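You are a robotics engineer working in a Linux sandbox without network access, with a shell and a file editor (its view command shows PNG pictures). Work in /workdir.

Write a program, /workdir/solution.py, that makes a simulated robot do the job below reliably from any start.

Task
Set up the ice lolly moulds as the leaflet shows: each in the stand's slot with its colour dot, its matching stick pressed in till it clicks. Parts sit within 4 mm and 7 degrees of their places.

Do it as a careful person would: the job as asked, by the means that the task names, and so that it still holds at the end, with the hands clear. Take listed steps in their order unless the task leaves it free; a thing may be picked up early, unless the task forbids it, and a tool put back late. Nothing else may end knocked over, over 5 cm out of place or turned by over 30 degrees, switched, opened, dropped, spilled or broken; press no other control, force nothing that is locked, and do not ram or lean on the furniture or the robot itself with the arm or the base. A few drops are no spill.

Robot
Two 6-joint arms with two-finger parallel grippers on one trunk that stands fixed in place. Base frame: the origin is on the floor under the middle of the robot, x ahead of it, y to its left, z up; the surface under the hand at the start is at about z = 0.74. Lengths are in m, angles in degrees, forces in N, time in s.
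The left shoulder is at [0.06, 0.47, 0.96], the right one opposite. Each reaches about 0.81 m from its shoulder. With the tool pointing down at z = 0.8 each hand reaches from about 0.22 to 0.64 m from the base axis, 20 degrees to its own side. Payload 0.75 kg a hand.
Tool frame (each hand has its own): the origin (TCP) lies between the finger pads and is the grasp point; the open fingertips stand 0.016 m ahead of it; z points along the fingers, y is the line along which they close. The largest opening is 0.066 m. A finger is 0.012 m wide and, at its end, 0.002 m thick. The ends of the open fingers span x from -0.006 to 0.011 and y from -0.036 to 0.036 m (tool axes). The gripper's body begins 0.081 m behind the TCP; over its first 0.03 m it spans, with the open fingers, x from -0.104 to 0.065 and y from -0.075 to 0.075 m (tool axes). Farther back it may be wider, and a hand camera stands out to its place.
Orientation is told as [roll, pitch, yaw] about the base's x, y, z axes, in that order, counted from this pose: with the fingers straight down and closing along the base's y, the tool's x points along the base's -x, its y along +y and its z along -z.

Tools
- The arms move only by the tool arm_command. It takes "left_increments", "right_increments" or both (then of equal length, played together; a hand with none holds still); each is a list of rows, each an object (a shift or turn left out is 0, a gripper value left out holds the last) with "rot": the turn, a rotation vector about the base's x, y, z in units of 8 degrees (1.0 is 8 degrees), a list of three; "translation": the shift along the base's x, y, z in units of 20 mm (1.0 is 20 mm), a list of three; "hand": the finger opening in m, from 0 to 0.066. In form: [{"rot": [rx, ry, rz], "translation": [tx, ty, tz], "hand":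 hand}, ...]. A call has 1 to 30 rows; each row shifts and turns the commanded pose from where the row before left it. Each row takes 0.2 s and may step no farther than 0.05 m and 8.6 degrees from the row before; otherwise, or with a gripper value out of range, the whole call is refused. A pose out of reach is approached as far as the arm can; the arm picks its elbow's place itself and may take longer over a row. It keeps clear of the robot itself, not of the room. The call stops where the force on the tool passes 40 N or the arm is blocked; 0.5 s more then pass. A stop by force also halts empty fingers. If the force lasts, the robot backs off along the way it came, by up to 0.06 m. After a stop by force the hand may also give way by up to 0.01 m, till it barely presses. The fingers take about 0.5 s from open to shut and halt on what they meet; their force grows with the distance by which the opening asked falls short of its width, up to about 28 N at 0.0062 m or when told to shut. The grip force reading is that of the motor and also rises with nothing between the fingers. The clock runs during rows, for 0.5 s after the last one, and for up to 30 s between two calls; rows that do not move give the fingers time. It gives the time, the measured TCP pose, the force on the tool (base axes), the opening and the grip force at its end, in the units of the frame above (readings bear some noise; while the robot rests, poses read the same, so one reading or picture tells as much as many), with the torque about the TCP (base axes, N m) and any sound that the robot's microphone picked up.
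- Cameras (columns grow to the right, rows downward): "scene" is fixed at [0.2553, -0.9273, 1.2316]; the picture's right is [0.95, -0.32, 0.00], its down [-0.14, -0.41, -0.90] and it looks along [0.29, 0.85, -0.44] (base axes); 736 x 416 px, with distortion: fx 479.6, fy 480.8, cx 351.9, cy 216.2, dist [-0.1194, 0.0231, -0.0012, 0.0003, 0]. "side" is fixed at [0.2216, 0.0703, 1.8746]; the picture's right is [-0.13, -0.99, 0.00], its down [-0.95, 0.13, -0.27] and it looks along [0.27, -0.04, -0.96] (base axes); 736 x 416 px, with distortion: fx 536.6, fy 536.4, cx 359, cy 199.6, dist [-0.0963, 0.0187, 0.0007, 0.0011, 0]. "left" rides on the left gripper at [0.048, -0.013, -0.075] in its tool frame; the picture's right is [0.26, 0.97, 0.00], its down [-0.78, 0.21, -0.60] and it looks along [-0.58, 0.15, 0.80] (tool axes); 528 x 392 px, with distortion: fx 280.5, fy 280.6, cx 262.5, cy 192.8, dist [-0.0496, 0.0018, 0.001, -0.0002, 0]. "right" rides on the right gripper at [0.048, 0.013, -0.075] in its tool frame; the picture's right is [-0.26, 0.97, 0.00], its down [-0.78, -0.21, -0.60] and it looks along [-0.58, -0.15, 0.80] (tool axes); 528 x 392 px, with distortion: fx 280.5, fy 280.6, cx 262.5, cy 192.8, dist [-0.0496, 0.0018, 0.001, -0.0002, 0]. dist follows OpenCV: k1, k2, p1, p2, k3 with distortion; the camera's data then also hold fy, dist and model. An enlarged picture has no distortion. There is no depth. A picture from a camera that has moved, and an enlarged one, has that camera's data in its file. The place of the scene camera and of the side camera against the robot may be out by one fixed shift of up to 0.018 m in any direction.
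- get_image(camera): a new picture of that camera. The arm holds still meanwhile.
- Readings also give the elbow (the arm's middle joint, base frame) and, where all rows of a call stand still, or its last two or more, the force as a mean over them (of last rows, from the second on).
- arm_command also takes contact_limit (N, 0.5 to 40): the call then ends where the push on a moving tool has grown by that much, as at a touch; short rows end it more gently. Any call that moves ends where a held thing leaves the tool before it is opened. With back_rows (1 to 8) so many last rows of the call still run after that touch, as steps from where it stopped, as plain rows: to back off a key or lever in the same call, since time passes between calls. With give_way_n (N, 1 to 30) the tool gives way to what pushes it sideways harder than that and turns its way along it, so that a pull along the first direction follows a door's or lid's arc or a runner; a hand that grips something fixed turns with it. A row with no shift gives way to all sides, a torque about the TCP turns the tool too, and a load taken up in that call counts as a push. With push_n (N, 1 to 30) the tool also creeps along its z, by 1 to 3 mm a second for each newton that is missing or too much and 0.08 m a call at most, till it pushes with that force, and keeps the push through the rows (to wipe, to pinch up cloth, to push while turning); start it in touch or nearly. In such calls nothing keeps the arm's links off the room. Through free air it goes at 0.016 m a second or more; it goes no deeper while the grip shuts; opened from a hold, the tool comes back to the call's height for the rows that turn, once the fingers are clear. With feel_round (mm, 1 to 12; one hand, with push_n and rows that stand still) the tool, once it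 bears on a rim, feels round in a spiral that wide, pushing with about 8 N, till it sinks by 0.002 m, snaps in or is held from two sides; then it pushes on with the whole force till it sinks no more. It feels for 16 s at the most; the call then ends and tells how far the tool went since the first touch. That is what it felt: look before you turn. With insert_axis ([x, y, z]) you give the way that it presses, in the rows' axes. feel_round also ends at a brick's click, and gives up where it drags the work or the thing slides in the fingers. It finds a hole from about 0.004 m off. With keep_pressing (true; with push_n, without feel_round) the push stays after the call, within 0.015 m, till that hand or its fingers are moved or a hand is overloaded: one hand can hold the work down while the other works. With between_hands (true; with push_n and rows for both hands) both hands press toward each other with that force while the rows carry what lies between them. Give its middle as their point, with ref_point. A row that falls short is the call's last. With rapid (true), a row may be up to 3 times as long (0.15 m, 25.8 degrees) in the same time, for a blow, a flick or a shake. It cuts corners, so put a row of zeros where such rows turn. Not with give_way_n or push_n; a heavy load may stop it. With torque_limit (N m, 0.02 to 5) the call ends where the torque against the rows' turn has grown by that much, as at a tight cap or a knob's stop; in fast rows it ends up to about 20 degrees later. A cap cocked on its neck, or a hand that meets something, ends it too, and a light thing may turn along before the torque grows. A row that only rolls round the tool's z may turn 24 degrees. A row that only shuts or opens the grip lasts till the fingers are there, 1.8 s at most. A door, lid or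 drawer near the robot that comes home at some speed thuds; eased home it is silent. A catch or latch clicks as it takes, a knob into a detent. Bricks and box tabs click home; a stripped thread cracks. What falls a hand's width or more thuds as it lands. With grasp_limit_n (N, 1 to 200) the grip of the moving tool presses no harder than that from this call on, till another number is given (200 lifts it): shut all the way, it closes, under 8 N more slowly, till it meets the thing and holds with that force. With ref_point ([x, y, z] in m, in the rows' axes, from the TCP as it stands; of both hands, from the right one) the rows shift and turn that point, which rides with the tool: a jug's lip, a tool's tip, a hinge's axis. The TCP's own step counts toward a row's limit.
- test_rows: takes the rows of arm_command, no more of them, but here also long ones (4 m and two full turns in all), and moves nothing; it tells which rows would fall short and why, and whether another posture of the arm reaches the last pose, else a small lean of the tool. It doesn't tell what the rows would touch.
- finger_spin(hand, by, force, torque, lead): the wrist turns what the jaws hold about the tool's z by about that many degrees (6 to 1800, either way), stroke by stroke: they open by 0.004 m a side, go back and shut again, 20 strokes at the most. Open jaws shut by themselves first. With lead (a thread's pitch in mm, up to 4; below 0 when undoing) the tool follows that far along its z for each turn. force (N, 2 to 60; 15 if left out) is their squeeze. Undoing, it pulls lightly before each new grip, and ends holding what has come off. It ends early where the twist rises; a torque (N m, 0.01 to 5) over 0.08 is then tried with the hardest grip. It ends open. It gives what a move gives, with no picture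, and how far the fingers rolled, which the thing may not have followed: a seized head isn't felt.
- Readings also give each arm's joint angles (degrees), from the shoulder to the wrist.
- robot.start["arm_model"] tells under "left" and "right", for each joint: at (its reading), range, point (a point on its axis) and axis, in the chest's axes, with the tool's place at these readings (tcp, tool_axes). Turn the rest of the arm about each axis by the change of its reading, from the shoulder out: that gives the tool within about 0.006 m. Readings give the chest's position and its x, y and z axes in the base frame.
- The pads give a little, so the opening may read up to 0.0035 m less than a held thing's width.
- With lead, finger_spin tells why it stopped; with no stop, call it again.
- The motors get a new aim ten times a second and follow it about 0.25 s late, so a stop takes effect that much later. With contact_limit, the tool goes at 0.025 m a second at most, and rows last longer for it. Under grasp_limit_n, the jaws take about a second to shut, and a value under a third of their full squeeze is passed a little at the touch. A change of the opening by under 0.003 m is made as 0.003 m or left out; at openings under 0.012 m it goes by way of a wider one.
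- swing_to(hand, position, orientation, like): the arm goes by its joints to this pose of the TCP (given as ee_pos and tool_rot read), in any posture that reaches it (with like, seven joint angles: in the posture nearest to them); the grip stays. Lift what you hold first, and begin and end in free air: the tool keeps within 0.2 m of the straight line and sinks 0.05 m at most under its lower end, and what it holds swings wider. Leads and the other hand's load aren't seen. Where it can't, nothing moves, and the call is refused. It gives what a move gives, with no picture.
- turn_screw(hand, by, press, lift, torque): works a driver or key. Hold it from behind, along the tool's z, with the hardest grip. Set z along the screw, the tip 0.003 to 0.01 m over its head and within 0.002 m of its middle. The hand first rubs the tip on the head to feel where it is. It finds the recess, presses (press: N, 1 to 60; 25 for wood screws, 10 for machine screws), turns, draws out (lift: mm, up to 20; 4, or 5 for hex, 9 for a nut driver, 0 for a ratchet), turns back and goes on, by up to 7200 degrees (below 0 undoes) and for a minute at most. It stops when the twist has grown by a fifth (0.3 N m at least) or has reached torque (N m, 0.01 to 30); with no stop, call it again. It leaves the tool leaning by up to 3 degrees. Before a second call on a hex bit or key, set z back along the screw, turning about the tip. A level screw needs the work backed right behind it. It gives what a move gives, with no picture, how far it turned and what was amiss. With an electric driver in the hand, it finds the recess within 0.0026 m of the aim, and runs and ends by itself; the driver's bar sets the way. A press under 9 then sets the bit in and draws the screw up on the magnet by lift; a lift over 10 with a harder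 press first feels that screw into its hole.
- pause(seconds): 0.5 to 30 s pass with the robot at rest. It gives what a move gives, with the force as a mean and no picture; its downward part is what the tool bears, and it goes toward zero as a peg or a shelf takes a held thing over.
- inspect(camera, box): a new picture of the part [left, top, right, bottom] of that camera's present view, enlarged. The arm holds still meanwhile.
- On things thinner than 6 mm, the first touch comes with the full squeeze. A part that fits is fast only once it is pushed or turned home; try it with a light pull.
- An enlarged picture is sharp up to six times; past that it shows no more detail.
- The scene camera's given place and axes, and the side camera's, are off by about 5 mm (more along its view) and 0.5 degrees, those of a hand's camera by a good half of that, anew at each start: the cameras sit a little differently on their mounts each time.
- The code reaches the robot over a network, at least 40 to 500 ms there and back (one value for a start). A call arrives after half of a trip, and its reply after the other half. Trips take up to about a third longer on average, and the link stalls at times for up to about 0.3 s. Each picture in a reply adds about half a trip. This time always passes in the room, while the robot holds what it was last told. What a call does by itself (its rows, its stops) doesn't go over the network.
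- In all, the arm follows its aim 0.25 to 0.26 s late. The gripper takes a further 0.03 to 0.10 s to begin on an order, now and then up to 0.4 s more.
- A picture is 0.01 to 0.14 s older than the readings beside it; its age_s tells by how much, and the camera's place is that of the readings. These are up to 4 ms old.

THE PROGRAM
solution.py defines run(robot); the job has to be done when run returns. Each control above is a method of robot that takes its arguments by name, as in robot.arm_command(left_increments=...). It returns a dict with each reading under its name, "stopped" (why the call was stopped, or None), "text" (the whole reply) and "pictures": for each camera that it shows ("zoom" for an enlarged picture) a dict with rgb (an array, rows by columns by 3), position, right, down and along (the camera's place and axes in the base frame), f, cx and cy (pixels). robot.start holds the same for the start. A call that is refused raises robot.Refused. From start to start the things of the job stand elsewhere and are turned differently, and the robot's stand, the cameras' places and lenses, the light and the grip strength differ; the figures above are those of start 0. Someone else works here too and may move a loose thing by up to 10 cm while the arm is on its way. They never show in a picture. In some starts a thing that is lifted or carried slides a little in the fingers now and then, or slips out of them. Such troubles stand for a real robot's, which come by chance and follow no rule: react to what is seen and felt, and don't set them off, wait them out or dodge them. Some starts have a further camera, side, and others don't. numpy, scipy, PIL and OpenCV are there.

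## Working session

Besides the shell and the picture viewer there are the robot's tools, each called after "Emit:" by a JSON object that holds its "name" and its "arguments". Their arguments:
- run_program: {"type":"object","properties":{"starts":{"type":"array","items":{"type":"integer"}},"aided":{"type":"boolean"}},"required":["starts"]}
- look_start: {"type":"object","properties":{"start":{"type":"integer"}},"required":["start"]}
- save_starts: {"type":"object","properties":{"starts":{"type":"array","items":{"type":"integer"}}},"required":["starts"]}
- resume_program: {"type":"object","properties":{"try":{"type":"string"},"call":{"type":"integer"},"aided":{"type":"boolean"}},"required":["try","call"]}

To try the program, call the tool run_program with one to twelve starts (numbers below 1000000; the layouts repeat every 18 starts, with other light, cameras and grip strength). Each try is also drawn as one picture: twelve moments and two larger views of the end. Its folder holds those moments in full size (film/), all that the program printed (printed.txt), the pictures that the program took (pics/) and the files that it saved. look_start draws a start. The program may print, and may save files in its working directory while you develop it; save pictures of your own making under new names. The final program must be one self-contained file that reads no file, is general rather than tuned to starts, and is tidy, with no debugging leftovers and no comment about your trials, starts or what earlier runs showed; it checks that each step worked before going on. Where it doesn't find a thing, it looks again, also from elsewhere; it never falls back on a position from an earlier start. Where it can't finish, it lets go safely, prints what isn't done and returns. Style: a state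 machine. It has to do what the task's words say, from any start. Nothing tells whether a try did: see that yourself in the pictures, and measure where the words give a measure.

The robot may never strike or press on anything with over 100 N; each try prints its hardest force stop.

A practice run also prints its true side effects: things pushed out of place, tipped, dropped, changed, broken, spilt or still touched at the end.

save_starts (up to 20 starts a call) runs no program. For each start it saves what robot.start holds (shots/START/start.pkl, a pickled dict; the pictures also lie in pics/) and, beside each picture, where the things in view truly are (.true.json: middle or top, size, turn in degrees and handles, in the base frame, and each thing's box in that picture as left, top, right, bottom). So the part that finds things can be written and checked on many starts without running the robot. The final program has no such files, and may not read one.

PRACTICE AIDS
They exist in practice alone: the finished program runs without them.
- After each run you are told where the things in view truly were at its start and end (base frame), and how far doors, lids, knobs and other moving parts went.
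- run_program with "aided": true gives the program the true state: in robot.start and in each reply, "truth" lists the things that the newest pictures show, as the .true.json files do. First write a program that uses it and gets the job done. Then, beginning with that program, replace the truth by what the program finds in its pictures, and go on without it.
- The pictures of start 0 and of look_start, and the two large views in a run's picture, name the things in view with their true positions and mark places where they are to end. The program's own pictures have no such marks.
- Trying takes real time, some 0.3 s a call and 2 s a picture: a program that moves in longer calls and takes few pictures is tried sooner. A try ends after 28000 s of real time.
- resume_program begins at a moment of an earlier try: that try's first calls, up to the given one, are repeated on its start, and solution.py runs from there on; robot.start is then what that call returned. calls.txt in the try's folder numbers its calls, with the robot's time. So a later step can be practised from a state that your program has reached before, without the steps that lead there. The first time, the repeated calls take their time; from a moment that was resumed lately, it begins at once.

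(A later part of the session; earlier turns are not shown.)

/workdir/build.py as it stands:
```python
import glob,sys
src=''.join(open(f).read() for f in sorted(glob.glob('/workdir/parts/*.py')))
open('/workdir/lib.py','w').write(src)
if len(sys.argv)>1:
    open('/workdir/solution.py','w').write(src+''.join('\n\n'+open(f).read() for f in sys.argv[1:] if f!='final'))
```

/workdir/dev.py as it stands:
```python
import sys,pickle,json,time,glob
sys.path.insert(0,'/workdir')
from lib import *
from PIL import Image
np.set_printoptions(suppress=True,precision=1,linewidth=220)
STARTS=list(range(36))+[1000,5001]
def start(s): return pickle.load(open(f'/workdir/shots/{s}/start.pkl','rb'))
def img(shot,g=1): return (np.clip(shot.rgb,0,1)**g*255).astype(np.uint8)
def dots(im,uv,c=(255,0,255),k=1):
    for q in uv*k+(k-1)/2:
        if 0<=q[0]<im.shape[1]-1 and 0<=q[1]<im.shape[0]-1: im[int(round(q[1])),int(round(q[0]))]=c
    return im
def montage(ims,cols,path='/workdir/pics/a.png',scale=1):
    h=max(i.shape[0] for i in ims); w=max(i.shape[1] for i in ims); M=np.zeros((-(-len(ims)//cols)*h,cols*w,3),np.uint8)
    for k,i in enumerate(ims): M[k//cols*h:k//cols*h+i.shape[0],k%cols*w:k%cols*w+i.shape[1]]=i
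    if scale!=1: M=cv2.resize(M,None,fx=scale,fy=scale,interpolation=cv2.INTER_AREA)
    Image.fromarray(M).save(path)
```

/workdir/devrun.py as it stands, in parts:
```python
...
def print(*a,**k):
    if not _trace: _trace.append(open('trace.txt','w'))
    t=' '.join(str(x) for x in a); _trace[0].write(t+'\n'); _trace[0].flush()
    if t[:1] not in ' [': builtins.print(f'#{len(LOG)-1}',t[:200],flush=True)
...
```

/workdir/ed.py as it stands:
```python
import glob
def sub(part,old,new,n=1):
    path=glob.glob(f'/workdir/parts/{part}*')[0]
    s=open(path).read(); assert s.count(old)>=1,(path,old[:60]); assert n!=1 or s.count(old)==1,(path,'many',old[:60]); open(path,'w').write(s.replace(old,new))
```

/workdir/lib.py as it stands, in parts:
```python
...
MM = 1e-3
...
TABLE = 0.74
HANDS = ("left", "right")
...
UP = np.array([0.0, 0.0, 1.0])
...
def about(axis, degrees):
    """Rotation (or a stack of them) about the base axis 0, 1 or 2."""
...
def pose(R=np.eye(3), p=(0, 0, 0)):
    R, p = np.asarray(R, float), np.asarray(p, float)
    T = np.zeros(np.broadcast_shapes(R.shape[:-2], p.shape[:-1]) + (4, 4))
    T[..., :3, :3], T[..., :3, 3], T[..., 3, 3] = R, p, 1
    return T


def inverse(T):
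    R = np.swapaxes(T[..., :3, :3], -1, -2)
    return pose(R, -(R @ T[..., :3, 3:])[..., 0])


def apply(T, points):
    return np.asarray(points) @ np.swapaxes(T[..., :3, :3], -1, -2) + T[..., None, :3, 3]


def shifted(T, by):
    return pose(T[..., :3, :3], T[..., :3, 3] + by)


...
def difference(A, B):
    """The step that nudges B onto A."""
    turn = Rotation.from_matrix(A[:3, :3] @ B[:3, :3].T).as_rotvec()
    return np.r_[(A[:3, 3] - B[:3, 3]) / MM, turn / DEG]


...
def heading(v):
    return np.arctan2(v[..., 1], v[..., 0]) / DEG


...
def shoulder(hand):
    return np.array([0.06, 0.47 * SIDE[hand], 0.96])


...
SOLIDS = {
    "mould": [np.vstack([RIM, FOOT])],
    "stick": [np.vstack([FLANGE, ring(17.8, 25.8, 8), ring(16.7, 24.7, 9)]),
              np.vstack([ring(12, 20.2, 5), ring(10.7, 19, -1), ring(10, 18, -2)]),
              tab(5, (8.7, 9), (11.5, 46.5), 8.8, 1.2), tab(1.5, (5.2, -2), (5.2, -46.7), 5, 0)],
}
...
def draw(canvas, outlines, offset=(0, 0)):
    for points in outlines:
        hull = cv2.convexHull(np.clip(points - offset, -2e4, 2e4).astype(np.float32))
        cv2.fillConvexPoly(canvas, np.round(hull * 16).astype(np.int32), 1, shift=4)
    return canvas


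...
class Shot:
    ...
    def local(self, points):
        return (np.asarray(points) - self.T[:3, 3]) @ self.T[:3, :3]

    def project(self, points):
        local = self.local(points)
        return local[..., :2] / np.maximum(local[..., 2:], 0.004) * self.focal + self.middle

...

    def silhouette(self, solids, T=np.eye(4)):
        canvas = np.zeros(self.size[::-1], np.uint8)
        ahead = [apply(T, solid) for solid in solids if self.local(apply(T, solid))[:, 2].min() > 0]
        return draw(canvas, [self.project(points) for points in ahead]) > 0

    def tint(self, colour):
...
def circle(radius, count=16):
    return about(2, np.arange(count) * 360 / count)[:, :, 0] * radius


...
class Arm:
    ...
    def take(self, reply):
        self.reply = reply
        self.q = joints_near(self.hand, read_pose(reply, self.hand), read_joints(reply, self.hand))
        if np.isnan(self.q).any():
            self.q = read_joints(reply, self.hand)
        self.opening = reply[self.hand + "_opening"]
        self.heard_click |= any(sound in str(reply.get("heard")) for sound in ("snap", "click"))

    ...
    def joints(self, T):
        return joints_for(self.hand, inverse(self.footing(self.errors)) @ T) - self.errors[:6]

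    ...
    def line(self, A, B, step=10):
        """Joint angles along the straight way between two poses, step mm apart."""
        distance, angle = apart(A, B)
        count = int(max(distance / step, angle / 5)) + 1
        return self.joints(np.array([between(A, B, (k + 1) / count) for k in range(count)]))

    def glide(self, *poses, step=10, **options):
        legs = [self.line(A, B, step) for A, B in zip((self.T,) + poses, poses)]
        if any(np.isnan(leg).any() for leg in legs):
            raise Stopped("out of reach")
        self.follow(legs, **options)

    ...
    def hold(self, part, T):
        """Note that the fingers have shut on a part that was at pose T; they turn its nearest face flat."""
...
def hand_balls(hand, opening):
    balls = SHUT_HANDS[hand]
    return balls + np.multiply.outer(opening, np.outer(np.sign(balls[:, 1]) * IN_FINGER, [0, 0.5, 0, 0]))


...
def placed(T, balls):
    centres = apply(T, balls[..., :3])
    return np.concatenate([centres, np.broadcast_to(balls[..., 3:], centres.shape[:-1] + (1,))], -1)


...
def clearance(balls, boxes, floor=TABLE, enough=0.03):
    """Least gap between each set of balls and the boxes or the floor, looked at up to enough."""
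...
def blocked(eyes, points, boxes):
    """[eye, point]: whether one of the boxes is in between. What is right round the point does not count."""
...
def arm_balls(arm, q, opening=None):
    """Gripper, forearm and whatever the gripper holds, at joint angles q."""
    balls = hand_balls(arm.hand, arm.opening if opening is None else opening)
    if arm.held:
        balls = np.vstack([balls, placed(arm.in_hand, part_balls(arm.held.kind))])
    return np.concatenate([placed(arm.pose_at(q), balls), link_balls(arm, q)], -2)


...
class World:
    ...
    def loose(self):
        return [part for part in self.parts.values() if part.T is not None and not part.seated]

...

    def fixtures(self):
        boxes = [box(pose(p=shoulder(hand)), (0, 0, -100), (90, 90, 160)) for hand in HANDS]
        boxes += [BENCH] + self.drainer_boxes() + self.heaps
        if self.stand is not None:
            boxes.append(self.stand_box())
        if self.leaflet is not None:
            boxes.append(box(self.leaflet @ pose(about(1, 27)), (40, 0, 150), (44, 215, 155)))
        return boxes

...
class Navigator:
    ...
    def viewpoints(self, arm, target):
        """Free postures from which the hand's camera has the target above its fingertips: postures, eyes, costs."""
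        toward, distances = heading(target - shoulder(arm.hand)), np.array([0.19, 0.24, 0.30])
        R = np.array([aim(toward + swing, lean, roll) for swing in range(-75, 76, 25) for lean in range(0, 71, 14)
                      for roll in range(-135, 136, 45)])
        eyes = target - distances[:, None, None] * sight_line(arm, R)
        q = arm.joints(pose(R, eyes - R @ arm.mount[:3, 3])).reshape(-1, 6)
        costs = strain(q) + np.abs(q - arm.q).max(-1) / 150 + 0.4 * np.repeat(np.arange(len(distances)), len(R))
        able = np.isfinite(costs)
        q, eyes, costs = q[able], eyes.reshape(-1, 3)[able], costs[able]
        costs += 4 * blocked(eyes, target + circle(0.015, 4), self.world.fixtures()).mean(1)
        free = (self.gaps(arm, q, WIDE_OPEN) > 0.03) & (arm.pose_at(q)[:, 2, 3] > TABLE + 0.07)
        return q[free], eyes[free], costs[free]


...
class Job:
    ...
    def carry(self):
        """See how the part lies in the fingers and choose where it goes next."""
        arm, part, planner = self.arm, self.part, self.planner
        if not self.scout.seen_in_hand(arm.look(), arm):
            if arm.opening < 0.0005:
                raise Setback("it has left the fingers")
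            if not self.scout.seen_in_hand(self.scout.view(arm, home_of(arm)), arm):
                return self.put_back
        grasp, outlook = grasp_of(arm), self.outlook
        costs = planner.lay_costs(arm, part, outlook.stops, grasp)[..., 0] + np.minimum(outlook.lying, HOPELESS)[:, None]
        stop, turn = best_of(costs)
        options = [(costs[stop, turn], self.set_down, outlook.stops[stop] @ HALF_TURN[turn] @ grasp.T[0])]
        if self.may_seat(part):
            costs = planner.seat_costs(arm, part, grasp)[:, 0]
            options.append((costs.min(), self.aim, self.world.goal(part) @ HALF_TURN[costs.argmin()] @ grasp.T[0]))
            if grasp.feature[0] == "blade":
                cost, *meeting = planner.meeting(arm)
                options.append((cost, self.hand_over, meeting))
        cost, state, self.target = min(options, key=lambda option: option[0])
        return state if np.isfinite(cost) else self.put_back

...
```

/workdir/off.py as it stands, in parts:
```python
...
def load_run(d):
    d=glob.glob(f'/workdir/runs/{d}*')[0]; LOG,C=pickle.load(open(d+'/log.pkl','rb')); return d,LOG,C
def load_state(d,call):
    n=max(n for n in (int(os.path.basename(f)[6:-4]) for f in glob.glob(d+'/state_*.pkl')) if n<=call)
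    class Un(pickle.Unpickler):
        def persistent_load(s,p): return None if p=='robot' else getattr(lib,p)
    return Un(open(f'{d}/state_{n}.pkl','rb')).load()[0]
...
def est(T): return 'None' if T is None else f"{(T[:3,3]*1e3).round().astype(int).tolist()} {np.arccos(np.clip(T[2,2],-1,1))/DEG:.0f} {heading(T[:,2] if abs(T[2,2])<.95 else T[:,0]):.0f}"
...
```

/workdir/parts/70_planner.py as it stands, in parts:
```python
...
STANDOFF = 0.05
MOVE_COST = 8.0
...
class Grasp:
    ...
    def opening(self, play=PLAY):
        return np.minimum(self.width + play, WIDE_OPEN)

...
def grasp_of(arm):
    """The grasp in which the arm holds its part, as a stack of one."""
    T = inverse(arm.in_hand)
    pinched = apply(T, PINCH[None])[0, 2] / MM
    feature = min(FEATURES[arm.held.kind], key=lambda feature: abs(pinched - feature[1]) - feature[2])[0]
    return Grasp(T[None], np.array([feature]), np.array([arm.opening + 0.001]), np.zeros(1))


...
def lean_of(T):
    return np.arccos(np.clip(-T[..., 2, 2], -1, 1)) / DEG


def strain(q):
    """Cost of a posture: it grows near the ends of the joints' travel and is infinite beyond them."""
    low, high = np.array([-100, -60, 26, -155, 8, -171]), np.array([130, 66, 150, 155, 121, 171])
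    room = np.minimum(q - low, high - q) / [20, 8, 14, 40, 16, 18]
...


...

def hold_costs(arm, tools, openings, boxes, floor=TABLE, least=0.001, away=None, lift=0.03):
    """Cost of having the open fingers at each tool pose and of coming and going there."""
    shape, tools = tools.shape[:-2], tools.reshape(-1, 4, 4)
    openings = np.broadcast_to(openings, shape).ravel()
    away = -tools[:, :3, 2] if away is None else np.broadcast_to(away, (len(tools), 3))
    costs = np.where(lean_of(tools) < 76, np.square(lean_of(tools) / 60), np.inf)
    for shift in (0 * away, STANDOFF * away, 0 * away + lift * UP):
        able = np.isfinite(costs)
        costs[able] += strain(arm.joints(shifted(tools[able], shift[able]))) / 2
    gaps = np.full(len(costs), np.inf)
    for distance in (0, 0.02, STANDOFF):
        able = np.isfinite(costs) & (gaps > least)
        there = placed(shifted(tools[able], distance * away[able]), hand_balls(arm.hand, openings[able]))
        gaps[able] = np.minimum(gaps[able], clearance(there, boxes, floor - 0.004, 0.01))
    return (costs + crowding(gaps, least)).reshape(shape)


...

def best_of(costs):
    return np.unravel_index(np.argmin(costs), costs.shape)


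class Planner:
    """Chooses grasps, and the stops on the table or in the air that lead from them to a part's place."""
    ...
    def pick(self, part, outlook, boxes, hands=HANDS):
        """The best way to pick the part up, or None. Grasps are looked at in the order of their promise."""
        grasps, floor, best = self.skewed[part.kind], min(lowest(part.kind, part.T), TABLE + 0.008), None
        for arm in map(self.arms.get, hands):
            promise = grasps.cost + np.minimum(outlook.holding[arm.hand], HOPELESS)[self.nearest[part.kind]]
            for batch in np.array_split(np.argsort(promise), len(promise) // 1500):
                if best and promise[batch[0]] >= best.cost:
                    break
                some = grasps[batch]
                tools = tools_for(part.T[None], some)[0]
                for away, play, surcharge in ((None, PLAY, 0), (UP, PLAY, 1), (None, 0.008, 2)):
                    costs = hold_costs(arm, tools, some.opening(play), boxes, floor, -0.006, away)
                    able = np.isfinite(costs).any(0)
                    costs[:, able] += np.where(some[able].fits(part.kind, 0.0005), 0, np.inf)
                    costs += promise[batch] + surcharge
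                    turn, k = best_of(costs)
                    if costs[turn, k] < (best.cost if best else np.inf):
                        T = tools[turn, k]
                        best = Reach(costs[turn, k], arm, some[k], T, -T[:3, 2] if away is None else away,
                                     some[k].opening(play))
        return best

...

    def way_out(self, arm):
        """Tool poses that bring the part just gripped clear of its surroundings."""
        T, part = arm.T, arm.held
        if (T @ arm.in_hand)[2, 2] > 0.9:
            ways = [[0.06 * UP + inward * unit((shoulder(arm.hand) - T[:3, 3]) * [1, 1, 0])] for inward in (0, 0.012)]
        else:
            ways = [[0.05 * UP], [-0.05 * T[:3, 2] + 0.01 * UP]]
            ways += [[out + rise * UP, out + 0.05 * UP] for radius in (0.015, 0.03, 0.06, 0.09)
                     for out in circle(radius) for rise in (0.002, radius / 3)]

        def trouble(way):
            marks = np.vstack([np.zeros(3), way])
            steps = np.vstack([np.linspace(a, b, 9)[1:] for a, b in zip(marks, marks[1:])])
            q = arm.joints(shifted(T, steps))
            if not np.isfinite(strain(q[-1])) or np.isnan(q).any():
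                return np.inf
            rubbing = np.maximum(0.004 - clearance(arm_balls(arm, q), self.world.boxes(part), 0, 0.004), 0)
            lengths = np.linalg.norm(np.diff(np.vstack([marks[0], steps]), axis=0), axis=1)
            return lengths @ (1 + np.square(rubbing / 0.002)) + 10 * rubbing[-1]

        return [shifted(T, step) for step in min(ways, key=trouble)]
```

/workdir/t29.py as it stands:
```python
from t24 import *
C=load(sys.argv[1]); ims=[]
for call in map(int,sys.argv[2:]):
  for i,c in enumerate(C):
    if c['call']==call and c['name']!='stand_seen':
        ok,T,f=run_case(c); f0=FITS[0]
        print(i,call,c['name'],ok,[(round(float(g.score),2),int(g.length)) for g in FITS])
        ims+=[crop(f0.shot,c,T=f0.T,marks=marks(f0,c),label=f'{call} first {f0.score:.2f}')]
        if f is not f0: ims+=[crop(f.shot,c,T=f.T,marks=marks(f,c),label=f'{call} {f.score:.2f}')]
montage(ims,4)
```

View /workdir/pics/a.png

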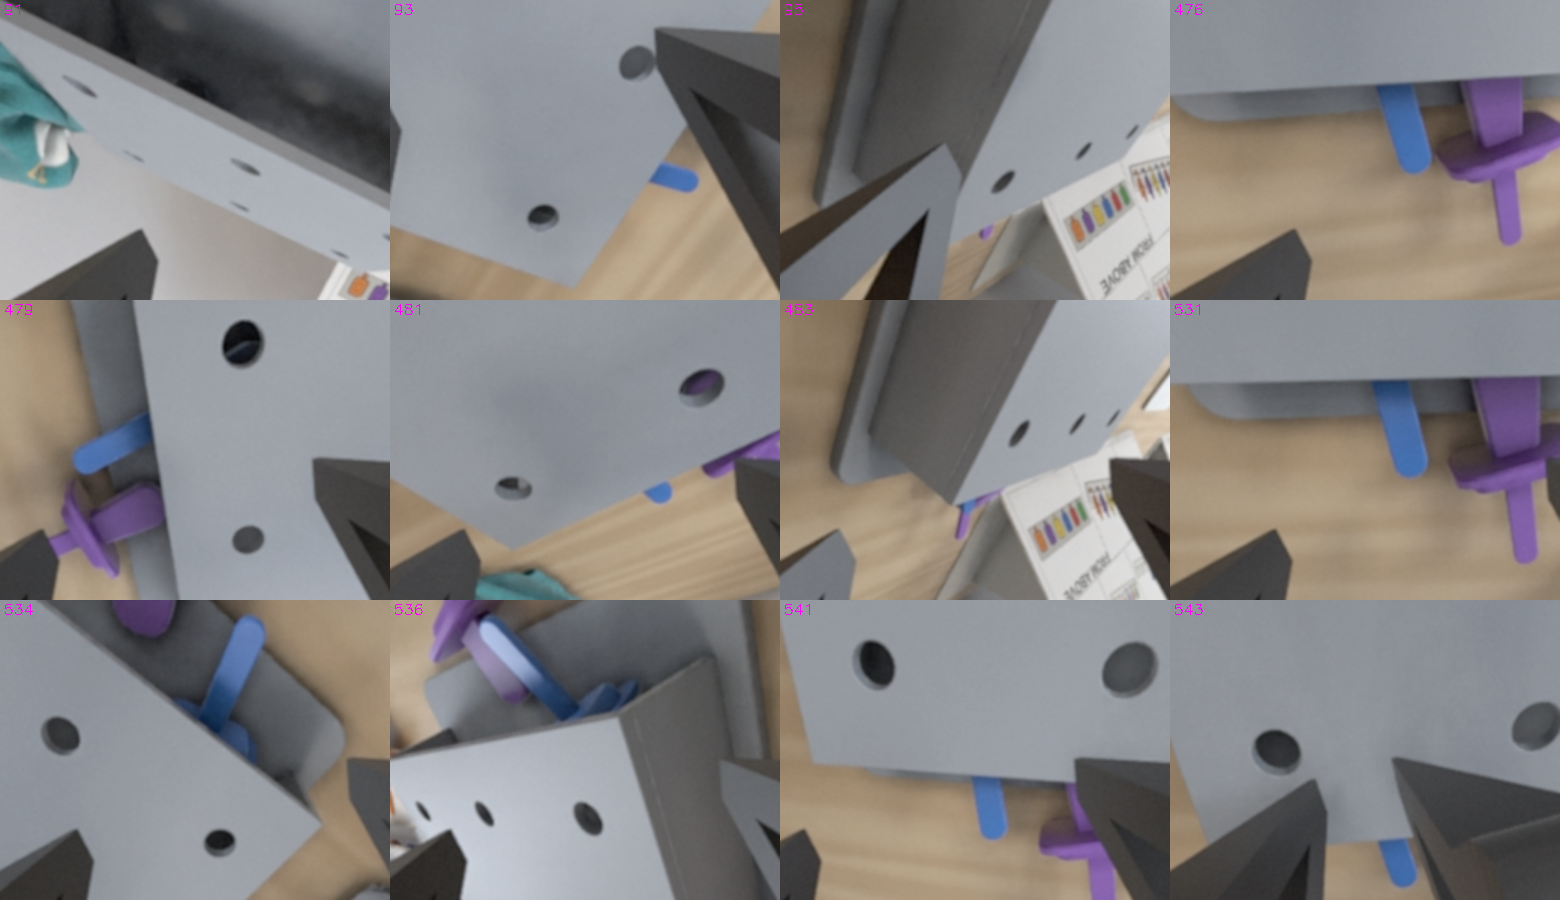

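```bash
cd /workdir && cat cases.py; grep -E 'recognised #(476|531|605) ' runs/026_start4/trace.txt; grep -E 'recognised.*NO' runs/026_start7/trace.txt; python t29.py 026_start4 476 531 605 | cut -c1-200; cp pics/a.png pics/b.png; python t29.py 026_start7 333 368 463 576 | cut -c1-200; python -c "
from dev import *
montage([np.array(Image.open(f'pics/{x}.png')) for x in 'ba'],1)"
```

```text
from dev import *
def load(run):
    LOG,C=pickle.load(open(glob.glob(f'/workdir/runs/{run}*/log.pkl')[0],'rb')); return C
def shot_of(c):
    sh=Shot(c['picture'],c['gains']); sh.T=c['cam']; sh.blind=np.unpackbits(c['blind'])[:sh.blind.size].reshape(sh.blind.shape)>0; return sh
def shape_of(c): return ('seated ' if c['name']=='seen_in_slot' else '')+c['kind']
def crop(sh,c,T=None,k=3,size=130,marks=(),label=''):
    T=c['T'] if T is None else T
    if c['name']=='seen_in_slot' and T is None: T=c['goal']
    px=sh.project(apply(T,np.vstack(SHAPES[shape_of(c)]))); px=np.clip(px,0,sh.size); m=(px.min(0)+px.max(0))/2; half=max((px.max(0)-px.min(0)).max()/2+12,40)
    z=size*k/2/half; A=np.array([[z,0,size*k/2-z*m[0]],[0,z,size*k/2-z*m[1]]])
    im=cv2.warpAffine(img(sh),A,(size*k,size*k),flags=cv2.INTER_CUBIC)
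    for uv,col in marks:
        for q in uv@A[:,:2].T+A[:,2]: cv2.circle(im,tuple(np.round(q).astype(int).tolist()),1,col,-1)
    cv2.putText(im,label,(3,14),0,.45,(0,255,255),1); return im
     recognised #476 NO s0.34 n55 L131 fits1  []
     recognised #531 NO s0.36 n59 L139 fits1  []
     recognised #605 NO s0.30 n51 L132 fits1  []
     recognised #333 NO s0.73 n143 L186 fits1  []
     recognised #368 NO s0.08 n26 L153 fits1  []
     recognised #463 NO s0.05 n29 L334 fits1  []
     recognised #576 NO s0.06 n46 L322 fits1  []
97 476 recognised False [(0.34, 131)]
99 531 recognised False [(0.36, 139)]
103 605 recognised False [(0.3, 131)]
81 333 recognised False [(0.73, 186)]
86 368 recognised False [(0.08, 152)]
113 463 recognised False [(0.05, 333)]
143 576 recognised False [(0.06, 322)]
```

View /workdir/pics/a.png

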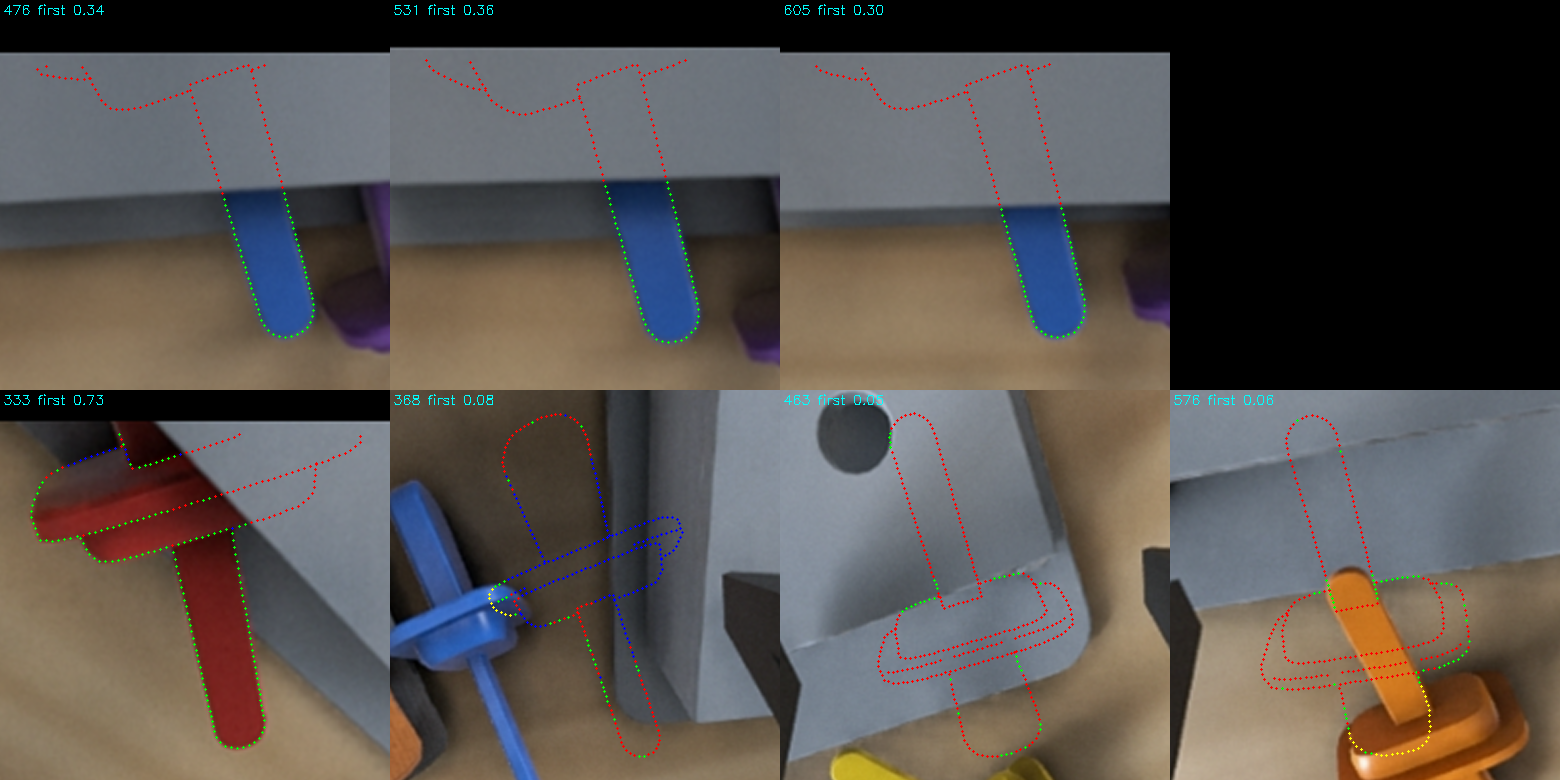

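```bash
cd /workdir && awk '/^\[3[3-6][0-9] /,/^\[37[0-9] /' runs/026_start7/trace.txt | cut -c1-210 | head -36; python - <<'EOF'
from off import *
d,LOG,C=load_run('026_start7'); last=None
for i,(n,k,r) in enumerate(LOG):
    for t in r.get('truth',[]):
        if t['name']=='grey drainer':
            c=(tuple(t['centre']),t['yaw'])
            if c!=last: print(i,c); last=c
for i in range(340,360):
    n,k,r=LOG[i]
    if 'right_ee_pos' in r:
        h=next((h for h in HANDS if h+'_increments' in k),'right'); print(i,n,h,len(k.get(h+'_increments',[])),np.array(r[h+'_ee_pos'])*1e3,r[h+'_contact_force'],r[h+'_opening'])
EOF
```

```text
[330 526s] choose after green stick [486, 178, 816] 1 -88 true [487, 174, 817] 0 -88
[330 528s] approach red stick right blade c9.6 g1.0 w11 l85 wl24 gap1 [642, -288, 768] 109 64 true [638, -294, 768] 109 -121
     recognised #333 NO s0.73 n143 L186 fits1  []
red stick, approach: it does not lie as expected
[333 534s] recover
[334 535s] choose after red stick None true [638, -294, 768] 109 -121
[334 535s] search
     study red stick [ 642. -288.  765.] True [643, -289, 769] 109 57 true [638, -294, 768] 109 -121 # 340
[340 547s] choose after red stick [643, -289, 769] 109 57 true [638, -294, 768] 109 -121
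[340 548s] approach red stick right blade c8.7 g1.0 w11 l90 wl19 gap2 [643, -289, 769] 109 57 true [638, -294, 768] 109 -121
     recognised #342 ok s0.77 n151 L199 fits2 [-0.6  0.3 -1.  -0.1 -0.4 -0.4] [-0.89]
[343 556s] grasp red stick right blade c9.3 g1.0 w11 l90 wl19 gap1 [642, -289, 768] 109 56 true [638, -294, 768] 109 -121
     still_there #344 ok s0.99 n117 L121 fits1 [-0.2 -0.3  0.4 -0.3  0.4 -0.2] 
[350 564s] carry right o10.2 l89 F[0.7, 0.5, -6.5] [651, -301, 815] 108 57 true [657, -293, 793] 149 -126
     seen_in_hand #351 ok s0.22 n122 L121 fits23 [-10.   -0.9  25.6   3.6 -43.6   0. ] 
[351 567s] hand_over right o10.2 l133 F[0.7, 0.5, -6.5] [661, -288, 794] 151 -125 true [657, -293, 793] 150 -126
     ! 352 None stopped in row 8 (right hand): the force on the tool passed its limit at 40 N (the readings are from after the stop); the commanded pose is now the me
red stick, hand_over: stopped in row 8 (right hand): the force on the tool passed its limit at 40 N (the readings are from after the stop); the commanded pose is now the measured one
[352 573s] recover right o10.5 l133 F[-11.9, -3.1, -4.0] [614, -271, 817] 149 -123 true [622, -264, 806] 175 -114
[355 578s] carry right o10.9 l133 F[-0.3, 0.8, -9.2] [613, -294, 867] 148 -123 true [625, -284, 856] 172 -118
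     seen_in_hand #356 ok s-0.29 n35 L167 fits23 [-20.1  -6.3  13.7   2.5 -30.9 -15.4] 
[356 581s] hand_over right o10.9 l162 F[-0.3, 0.8, -9.2] [629, -278, 859] 178 -117 true [625, -284, 856] 172 -118
     ! 357 None stopped in row 1 (right hand): the held thing left the tool; the commanded pose is now the measured one
red stick, hand_over: stopped in row 1 (right hand): the held thing left the tool; the commanded pose is now the measured one
[357 584s] recover right o0.0 l162 F[-9.9, -1.7, -2.1] [630, -276, 871] 177 -118 true [712, -257, 760] 109 130
[358 585s] choose after red stick None true [712, -257, 760] 109 130
[358 585s] search
     study red stick [ 632. -276.  765.] True [716, -251, 759] 109 -45 true [712, -257, 760] 109 130 # 366
[366 601s] choose after red stick [716, -251, 759] 109 -45 true [712, -257, 760] 109 130
[366 602s] approach blue stick right blade c1.3 g0.0 w11 l120 wl6 gap8 [563, -378, 765] 115 6 true [562, -388, 761] 110 167
     recognised #368 NO s0.08 n26 L153 fits1  []
blue stick, approach: it does not lie as expected
[368 608s] recover
[369 609s] choose after blue stick None true [564, -408, 767] 116 98
[369 609s] search
     study blue stick [ 563. -378.  765.] True [569, -403, 768] 116 -82 true [564, -408, 767] 116 98 # 375
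0 ((0.545, -0.25, 0.771), -90.0)
350 ((0.548, -0.247, 0.771), -88.0)
352 ((0.518, -0.237, 0.775), -90.0)
353 ((0.521, -0.239, 0.776), -90.0)
355 ((0.534, -0.25, 0.803), -93.0)
357 ((0.532, -0.248, 0.788), -98.0)
367 ((0.525, -0.245, 0.771), -101.0)
341 arm_command right 13 [ 650.4 -297.3  839.4] [15.9, 2.4, -2.1] 0.0655
343 arm_command right 3 [ 650.9 -276.2  836.2] [-11.8, -4.5, 1.3] 0.0188
345 arm_command right 4 [ 652.3 -272.4  823.3] [-14.0, -4.4, 1.1] 0.0188
346 arm_command right 4 [ 655.7 -267.6  804.9] [-13.2, -3.4, 1.5] 0.0188
347 arm_command right 4 [ 658.4 -264.4  797.1] [-14.3, -4.9, 1.6] 0.0188
348 arm_command right 4 [ 659.  -262.6  790.7] [-13.2, -2.2, 2.1] 0.0188
349 arm_command right 2 [ 659.9 -261.8  790.5] [-11.7, -3.8, 0.8] 0.0101
350 arm_command right 10 [ 668.9 -273.7  836.4] [0.7, 0.5, -6.5] 0.0102
352 arm_command right 30 [ 631.1 -262.9  859. ] [-11.9, -3.1, -4.0] 0.0105
353 pause right 0 [ 632.8 -266.8  860.3] [-3.6, -1.2, -3.5] 0.0104
354 swing_to right 0 [ 632.9 -266.8  860.2] [-7.3, -1.8, -3.8] 0.0104
355 arm_command right 8 [ 629.4 -284.7  909.5] [-0.3, 0.8, -9.2] 0.0109
357 arm_command right 30 [ 628.8 -283.4  921.2] [-9.9, -1.7, -2.1] 0.0
358 pause right 0 [ 628.9 -283.4  921.4] [-8.9, -2.0, -1.9] 0.0
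359 swing_to right 0 [ 629.3 -283.1  922.7] [-9.3, -1.7, -2.5] 0.0
```

```bash
cd /workdir && python - <<'EOF'
from ed import sub
sub('40','''        canvas = np.zeros(self.size[::-1], np.uint8)
        ahead = [apply(T, solid) for solid in solids if self.local(apply(T, solid))[:, 2].min() > 0]
        return draw(canvas, [self.project(points) for points in ahead]) > 0
''','''        outlines = [self.project(self.ahead(apply(T, solid))) for solid in solids]
        return draw(np.zeros(self.size[::-1], np.uint8), filter(len, outlines)) > 0
''')
sub('40','''    def silhouette(self, solids''','''    def ahead(self, solid):
        """What is in front of the camera of a convex solid."""
        depth = self.local(solid)[:, 2:] - 0.01
        front = depth[:, 0] > 0
        share = depth[front, None] / (depth[front, None] - depth[~front])
        return np.vstack([solid[front], *solid[front, None] + share * (solid[~front] - solid[front, None])])

    def silhouette(self, solids''') if False else sub('40','''    def silhouette(self, solids''','''    def ahead(self, solid):
        """What is in front of the camera of a convex solid."""
        depth = self.local(solid)[:, 2:] - 0.01
        front = depth[:, 0] > 0
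        share = depth[front, None] / (depth[front, None] - depth[~front])
        cuts = solid[front, None] + share * (solid[~front] - solid[front, None])
        return np.vstack([solid[front], cuts.reshape(-1, 3)])

    def silhouette(self, solids''')
old=open('parts/70_planner.py').read(); a=old.index('    def way_out(self, arm):')
sub('70',old[a:],'''    def way_out(self, arm):
        """Tool poses that bring the part just gripped clear of its surroundings, out from under them if need be."""
        T, boxes = arm.T, self.world.boxes(arm.held)
        ways = STRAIGHT_UP if (T @ arm.in_hand)[2, 2] > 0.9 else WAYS_OUT

        def tools_at(marks):
            return pose(about(2, marks[..., 3] * 1000) @ T[:3, :3], T[:3, 3] + marks[..., :3])

        def trouble(way):
            marks = np.vstack([np.zeros(4), way])
            along = np.r_[0, np.cumsum(np.linalg.norm(np.diff(marks, axis=0), axis=1))]
            gone = np.linspace(0, along[-1], int(along[-1] / 0.004))
            q = arm.joints(tools_at(np.stack([np.interp(gone, along, column) for column in marks.T], -1)))
            if not np.isfinite(strain(q[-1])) or np.isnan(q).any():
                return np.inf
            gaps = clearance(arm_balls(arm, q), boxes, 0, 0.008)
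            rubbing = np.maximum(np.minimum(gaps[0] + 0.4 * gone, 0.008) - gaps, 0)
            return 30 * (rubbing.max() + rubbing.mean() + rubbing[-1])

        best = np.inf, ways[0]
        for way in ways:
            if length_of(way) < best[0]:
                best = min(best, (length_of(way) + trouble(way), way), key=lambda option: option[0])
        return tools_at(best[1])
''')
sub('70','''def best_of(costs):''','''def length_of(way):
    return np.linalg.norm(np.diff(way, axis=0, prepend=0), axis=1).sum()


# Ways to take a part away: marks of a shift and a turn about the vertical, in which 1 mm stands for a degree.
STRAIGHT_UP = [np.array([[*out, 0.06, 0]]) for out in np.vstack([np.zeros(3), circle(0.012, 8)])[:, :2]]
WAYS_OUT = sorted(STRAIGHT_UP + [np.array([(0, 0, rise, 0), (x, y, rise, turn), (x, y, 0.055, turn)])
                                 for radius in (0.012, 0.025, 0.04, 0.055, 0.075) for x, y, _ in circle(radius, 12)
                                 for rise in (0.005, 0.01) for turn in (0, 0.03, -0.03, 0.06, -0.06)], key=length_of)


def best_of(costs):''')
EOF
python build.py; cat > t37.py <<'EOF'
from off import *
# way_out at recorded grasps
def at(run,call,hand):
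    d,LOG,C=load_run(run); job=load_state(d,call); c=[c for c in C if c['call']<=call and c['name']=='still_there'][-1]
    arm=job.arms[hand]; arm.take(LOG[call][2]); part=job.world.parts[c['kind'],c['colour']]; arm.hold(part,c['T']); P=Planner.__new__(Planner); P.world=job.world
    t0=time.time(); W=P.way_out(arm); print(run,call,part,est(c['T']),[difference(T,arm.T)[[0,1,2,5]].round().tolist() for T in W],f'{time.time()-t0:.1f}s')
    print('   gaps',np.concatenate([clearance(arm_balls(arm,arm.line(A,B,6)),job.world.boxes(part),0)*1e3 for A,B in zip([arm.T]+list(W),W)]).round())
    return job
for run in sys.argv[1:]:
    d,LOG,C=load_run(run)
    for c in C:
        if c['name']=='still_there' and c['ok'] and c['kind']=='stick':
            i=next(i for i in range(c['call'],len(LOG)) if LOG[i][1].get('grasp_limit_n')); at(run,i,c['hand'])
EOF
python t37.py 026_start7 026_start4 026_start5 | cut -c1-200; python t29.py 026_start4 476 531 605 | cut -c1-100;  python t29.py 026_start7 333 | cut -c1-100
```

```text
026_start7 53 green stick [598, -91, 759] 97 -79 [[0.0, 12.0, 60.0, 0.0]] 0.0s
   gaps [ 7.  8.  9. 10. 11. 13. 14. 15. 16. 17. 20.]
026_start7 70 purple stick [578, 38, 760] 109 151 [[0.0, 0.0, 5.0, 0.0], [12.0, 0.0, 5.0, 0.0], [12.0, 0.0, 55.0, 0.0]] 0.4s
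   gaps [-1.  3.  7. 11. 11. 11. 11. 11. 11. 11. 12. 15. 19.]
026_start7 298 green stick [319, -283, 761] 109 30 [[0.0, 0.0, 60.0, 0.0]] 0.0s
   gaps [15. 19. 24. 28. 29. 30. 30. 30. 30. 30. 30.]
026_start7 349 red stick [642, -289, 768] 109 -120 [[8.0, -8.0, 60.0, 0.0]] 0.7s
   gaps [ 8.  4. -0. -4. -4. -3. -3. -6. -3.  2.  8.]
026_start7 384 blue stick [569, -403, 769] 116 -172 [[0.0, 0.0, 5.0, 0.0], [0.0, 12.0, 5.0, 0.0], [0.0, 12.0, 55.0, 0.0]] 0.8s
   gaps [ 1.  5.  9. 13. 14. 14. 14. 15. 16. 18. 19. 22. 26.]
026_start7 426 red stick [716, -251, 760] 109 131 [[0.0, 0.0, 60.0, 0.0]] 0.0s
   gaps [17. 17. 17. 17. 18. 20. 23. 26. 30. 30.]
026_start7 479 yellow stick [374, -273, 761] 109 -156 [[0.0, 0.0, 60.0, 0.0]] 0.0s
   gaps [30. 30. 30. 30. 30. 30. 30. 30. 30. 30.]
026_start7 527 purple stick [371, -2, 761] 109 90 [[0.0, 0.0, 60.0, 0.0]] 0.0s
   gaps [30. 30. 30. 30. 30. 30. 30. 30. 30. 30. 30.]
026_start7 595 orange stick [391, -181, 760] 108 -175 [[0.0, 0.0, 60.0, 0.0]] 0.0s
   gaps [25. 27. 30. 30. 30. 30. 30. 30. 30. 30.]
026_start7 612 orange stick [319, -1, 761] 109 -120 [[0.0, 0.0, 60.0, 0.0]] 0.0s
   gaps [16. 21. 26. 30. 30. 30. 30. 30. 30. 30.]
026_start4 365 green stick [474, -500, 761] 110 156 [[0.0, 0.0, 5.0, 0.0], [-10.0, 6.0, 5.0, 0.0], [-10.0, 6.0, 55.0, 0.0]] 1.1s
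   gaps [ 1.  4.  6.  8.  8.  8.  8.  8. 11. 15. 19. 23.]
026_start4 440 red stick [409, -172, 760] 109 -61 [[0.0, 0.0, 60.0, 0.0]] 0.0s
   gaps [20. 20. 20. 20. 20. 20. 21. 22. 25. 29.]
026_start4 557 blue stick [633, -394, 773] 99 10 [[0.0, 0.0, 5.0, 0.0], [37.0, -65.0, 5.0, -60.0], [37.0, -65.0, 55.0, -60.0]] 1.1s
   gaps [ 2.  4.  6.  6.  6.  6.  6.  6.  6.  4.  2.  1.  1.  1.  1.  0. -0.  1.  7. 12. 17. 23. 28.]
026_start4 627 yellow stick [410, -271, 761] 109 127 [[0.0, 0.0, 60.0, 0.0]] 0.0s
   gaps [22. 26. 30. 30. 30. 30. 30. 30. 30. 30.]
026_start4 656 purple stick [685, -338, 760] 97 -169 [[0.0, 0.0, 5.0, 0.0], [12.0, 0.0, 5.0, 0.0], [12.0, 0.0, 55.0, 0.0]] 0.0s
   gaps [ 8.  8.  8.  8. 14. 19. 21. 16. 12. 10.  9.  9. 11.]
026_start4 674 purple stick [371, 71, 761] 110 -90 [[0.0, 0.0, 60.0, 0.0]] 0.0s
   gaps [30. 30. 30. 30. 30. 30. 30. 30. 30. 30. 30.]
026_start4 714 orange stick [623, -127, 760] 109 -9 [[0.0, 0.0, 60.0, 0.0]] 0.0s
   gaps [12. 13. 14. 17. 20. 23. 27. 30. 30. 30. 30.]
026_start4 733 orange stick [369, 0, 760] 109 -1 [[0.0, 0.0, 60.0, 0.0]] 0.0s
   gaps [30. 30. 30. 30. 30. 30. 30. 30. 30. 30.]
026_start5 53 orange stick [563, -31, 761] 109 37 [[0.0, 0.0, 60.0, 0.0]] 0.0s
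   gaps [16. 18. 20. 23. 26. 30. 30. 30. 30. 30. 30.]
026_start5 73 orange stick [547, -46, 761] 109 41 [[12.0, 0.0, 60.0, 0.0]] 0.5s
   gaps [ 5.  6. 10. 15. 20. 25. 30. 30. 30. 30. 30.]
026_start5 297 green stick [409, -358, 761] 109 -158 [[0.0, 0.0, 60.0, 0.0]] 0.0s
   gaps [14. 17. 19. 22. 22. 24. 26. 30. 30. 30.]
026_start5 342 red stick [695, -337, 762] 109 -70 [[0.0, 0.0, 60.0, 0.0]] 0.0s
   gaps [12. 16. 20. 23. 27. 29. 30. 30. 30. 30.]
026_start5 389 blue stick [504, -365, 805] 1 89 [[0.0, 0.0, 60.0, 0.0]] 0.0s
   gaps [-3. -1. -2. -4. -3. -1. -2.  4. 10. 16.]
026_start5 424 yellow stick [447, -499, 761] 109 140 [[0.0, 0.0, 60.0, 0.0]] 0.0s
   gaps [ 9. 10. 14. 15. 15. 15. 15. 15. 16. 19.]
026_start5 478 purple stick [682, -471, 762] 109 19 [[0.0, 0.0, 60.0, 0.0]] 0.0s
   gaps [13. 17. 17. 17. 17. 19. 23. 27. 30. 30.]
026_start5 495 purple stick [370, -141, 759] 109 -59 [[0.0, 0.0, 60.0, 0.0]] 0.0s
   gaps [18. 21. 24. 28. 30. 30. 30. 30. 30. 30.]
026_start5 544 orange stick [320, 1, 759] 108 123 [[0.0, 0.0, 60.0, 0.0]] 0.0s
   gaps [26. 30. 30. 30. 30. 30. 30. 30. 30. 30.]
97 476 recognised True [(0.98, 59), (0.95, 59)]
99 531 recognised True [(0.98, 63), (0.95, 65)]
103 605 recognised True [(0.98, 53), (0.89, 54)]
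81 333 recognised True [(0.92, 147), (0.43, 142)]
```

```bash
cd /workdir && python - <<'EOF'
from ed import sub
sub('70','''# Ways to take a part away: marks of a shift and a turn about the vertical, in which 1 mm stands for a degree.
STRAIGHT_UP = [np.array([[*out, 0.06, 0]]) for out in np.vstack([np.zeros(3), circle(0.012, 8)])[:, :2]]
WAYS_OUT = sorted(STRAIGHT_UP + [np.array([(0, 0, rise, 0), (x, y, rise, turn), (x, y, 0.055, turn)])
                                 for radius in (0.012, 0.025, 0.04, 0.055, 0.075) for x, y, _ in circle(radius, 12)
                                 for rise in (0.005, 0.01) for turn in (0, 0.03, -0.03, 0.06, -0.06)], key=length_of)
''','''# Ways to take a part away, as marks: shift (mm), turn about the vertical and outward lean (degrees).
STRAIGHT_UP = [np.array([(x, y, 60, 0, 0)]) for x, y, _ in [np.zeros(3), *circle(12, 8)]]
WAYS_OUT = sorted(STRAIGHT_UP + [np.array([(0, 0, 5, 0, 0), (x, y, rise, turn, lean), (x, y, 55, turn, lean)])
                                 for radius in (12, 25, 40, 55, 75) for x, y, _ in circle(radius, 12)
                                 for rise, lean in ((5, 0), (10, 0), (16, 12), (24, 24))
                                 for turn in (0, 30, -30, 60, -60)], key=length_of)
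''')
old=open('parts/70_planner.py').read(); a=old.index('        def tools_at(marks):')
sub('70',old[a:],'''        def tools_at(marks):
            outward = about(2, heading(T[:3, 3] - shoulder(arm.hand)))
            R = outward @ about(1, -marks[:, 4]) @ outward.T @ about(2, marks[:, 3]) @ T[:3, :3]
            return pose(R, T[:3, 3] + marks[:, :3] * MM)

        def trouble(way):
            marks = np.vstack([np.zeros(5), way])
            along = np.r_[0, np.cumsum(np.linalg.norm(np.diff(marks, axis=0), axis=1))]
            gone = np.linspace(0, along[-1], int(along[-1] / 4))
            q = arm.joints(tools_at(np.stack([np.interp(gone, along, column) for column in marks.T], -1)))
            if not np.isfinite(strain(q[-1])) or np.isnan(q).any():
                return np.inf
            gaps = clearance(arm_balls(arm, q), boxes, 0, 0.008) / MM
            rubbing = np.maximum(np.minimum(gaps[0] + 0.4 * gone, 8) - gaps, 0)
            return 4 * rubbing.max() ** 2 + 30 * (rubbing.mean() + rubbing[-1])

        best = np.inf, ways[0]
        for way in ways:
            if length_of(way) < best[0]:
                best = min(best, (length_of(way) + trouble(way), way), key=lambda option: option[0])
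        return tools_at(best[1])
''')
sub('70','''def hold_costs(arm, tools, openings, boxes, floor=TABLE, least=0.001, away=None, lift=0.03):''','''def hold_costs(arm, tools, openings, boxes, floor=TABLE, least=0.001, away=None, lift=0.03, slide=None):''')
sub('70','''    gaps = np.full(len(costs), np.inf)
    for distance in (0, 0.02, STANDOFF):''','''    if slide is not None:
        able = np.isfinite(costs)
        costs[able] += np.minimum(strain(arm.joints(shifted(tools[able], slide + lift * UP))), MOVE_COST)
    gaps = np.full(len(costs), np.inf)
    for distance in (0, 0.02, STANDOFF):''')
sub('70','''costs = hold_costs(arm, tools, some.opening(play), boxes, floor, -0.006, away)''','''costs = hold_costs(arm, tools, some.opening(play), boxes, floor, -0.006, away, slide=slide)''')
sub('70','''        for arm in map(self.arms.get, hands):
''','''        slide = self.world.escape(part)
        for arm in map(self.arms.get, hands):
''')
sub('60','''    def fixtures(self):''','''    def escape(self, part):
        """The shift that brings a part out from under the drainer's top; None if it is not under it."""
        if self.drainer is not None:
            x, y, z = apply(inverse(self.drainer) @ part.T, np.vstack(SOLIDS[part.kind])).T
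            x, outward = x * np.sign(x.mean()), self.drainer[:3, 0] * np.sign(x.mean())
            if z.max() < 0.005 and ((x < 0.085) & (np.abs(y) < 0.1)).any():
                return outward * (0.088 - x.min())

    def fixtures(self):''')
# look again before leaving, refresh fixtures after a bump
sub('90','''        grasp, outlook = grasp_of(arm), self.outlook
''','''        if self.navigator.gaps(arm, arm.q[None])[0] < 0.002:
            arm.glide(*planner.way_out(arm))
        grasp, outlook = grasp_of(arm), self.outlook
''')
sub('75','''costs += 4 * blocked(eyes, target + circle(0.015, 4), self.world.fixtures()).mean(1)''','''costs += 6 * blocked(eyes, target + np.vstack([circle(0.015, 4), circle(0.04, 8)]), self.world.fixtures()).mean(1)''')
EOF
python build.py; python t37.py 026_start7 026_start4 | cut -c1-200 | grep -A1 -E 'red stick \[642|blue stick'
cat > t38.py <<'EOF'
from off import *
# pick + way_out for a part at a saved state
def go(job,part,P):
    t0=time.time(); o=P.outlook(part); r=P.pick(part,o,job.world.boxes(part))
    if not r: print(part,'no pick'); return
    arm=r.arm; q,op=arm.q,arm.opening; arm.q=arm.joints(r.T); arm.opening=r.grasp.width; arm.hold(part,part.T); W=P.way_out(arm)
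    g=np.concatenate([clearance(arm_balls(arm,arm.line(A,B,5)),job.world.boxes(part),0)*1e3 for A,B in zip([arm.T]+list(W),W)])
    e=job.world.escape(part)
    print(f"{part} {est(part.T)} esc{None if e is None else round(np.linalg.norm(e)*1e3)} {arm.hand} {r.grasp.feature} c{r.cost:.1f} wl{lean_of(r.T):.0f} gap{clearance(placed(r.T,hand_balls(arm.hand,r.opening)),job.world.boxes(part),0)/MM:.0f} out{difference(W[-1],arm.T).round().astype(int).tolist()} g0 {g[0]:.0f} min {g[1:].min():.0f} {time.time()-t0:.1f}s")
    arm.held=None; arm.q,arm.opening=q,op
if __name__=='__main__':
    d,LOG,C=load_run(sys.argv[1]); job=load_state(d,int(sys.argv[2])); P=Planner(job.world,job.arms)
    for p in job.world.loose():
        if p.kind=='stick': go(job,p,P)
EOF
python t38.py 026_start7 340; python t38.py 026_start4 473;  python t38.py 026_start6 100
```

```text
026_start7 349 red stick [642, -289, 768] 109 -120 [[0.0, 0.0, 5.0, 0.0], [25.0, 0.0, 16.0, 0.0], [25.0, 0.0, 55.0, 0.0]] 0.1s
   gaps [ 8. 10. 10. 10.  9.  9. 15. 17. 17. 17. 18. 18. 17.]
026_start7 384 blue stick [569, -403, 769] 116 -172 [[0.0, 0.0, 5.0, 0.0], [0.0, 12.0, 10.0, 0.0], [0.0, 12.0, 55.0, 0.0]] 0.2s
   gaps [ 1.  5.  9. 13. 14. 14. 15. 16. 17. 19. 22. 26.]
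--
026_start4 557 blue stick [633, -394, 773] 99 10 [[0.0, 0.0, 5.0, 0.0], [75.0, 0.0, 16.0, -0.0], [75.0, 0.0, 55.0, -0.0]] 3.0s
   gaps [ 2.  5.  6.  5.  5.  4.  4.  3.  6. 12. 18. 24. 30. 30. 30. 30. 30. 30. 30. 30. 30.]
red stick [643, -289, 769] 109 -120 esc24 right blade c11.8 wl29 gap-1 out[22, -13, 55, 4, -11, 0] g0 3 min 4 2.2s
blue stick [563, -378, 765] 115 177 escNone right blade c1.3 wl6 gap8 out[0, 0, 60, 0, 0, 0] g0 8 min 8 1.3s
yellow stick [424, -299, 761] 109 164 esc6 right blade c2.2 wl24 gap10 out[-10, 6, 55, 0, 0, 0] g0 10 min 11 1.4s
purple stick [371, -1, 762] 110 90 escNone left blade c1.7 wl5 gap30 out[0, 0, 60, 0, 0, 0] g0 30 min 30 0.7s
orange stick [423, -186, 761] 107 174 esc9 right blade c10.1 wl22 gap11 out[-10, 6, 55, 0, 0, 0] g0 12 min 10 1.7s
blue stick [624, -393, 772] 109 -166 esc63 right blade c9.8 wl32 gap2 out[40, 0, 55, -3, -24, 30] g0 3 min 3 4.6s
yellow stick [411, -272, 761] 110 127 escNone right handle c8.2 wl55 gap19 out[0, 0, 60, 0, 0, 0] g0 19 min 21 1.7s
purple stick [683, -337, 760] 96 -165 esc5 right blade c14.5 wl21 gap4 out[12, 0, 60, 0, 0, 0] g0 8 min 11 2.7s
orange stick [625, -127, 758] 109 -9 escNone right blade c10.3 wl17 gap13 out[0, 0, 60, 0, 0, 0] g0 18 min 20 1.6s
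green stick [383, -114, 759] 109 156 escNone right blade c1.0 wl1 gap12 out[0, 0, 60, 0, 0, 0] g0 17 min 19 0.8s
red stick [577, -42, 760] 109 157 escNone right blade c3.7 wl35 gap14 out[12, 0, 60, 0, 0, 0] g0 7 min 8 1.5s
blue stick [440, -198, 766] 109 3 esc39 right blade c1.1 wl4 gap17 out[-40, 0, 55, 0, 0, 0] g0 5 min 7 1.9s
yellow stick [556, -402, 759] 110 -25 escNone right blade c4.1 wl5 gap5 out[6, 10, 55, 2, -12, 0] g0 -16 min -16 2.0s
purple stick [636, -339, 767] 114 -124 esc15 right blade c4.4 wl19 gap10 out[12, 0, 55, 0, 0, 0] g0 3 min 3 1.5s
orange stick [400, -305, 761] 106 -136 escNone right blade c7.3 wl16 gap9 out[0, 0, 60, 0, 0, 0] g0 12 min 15 1.4s
```

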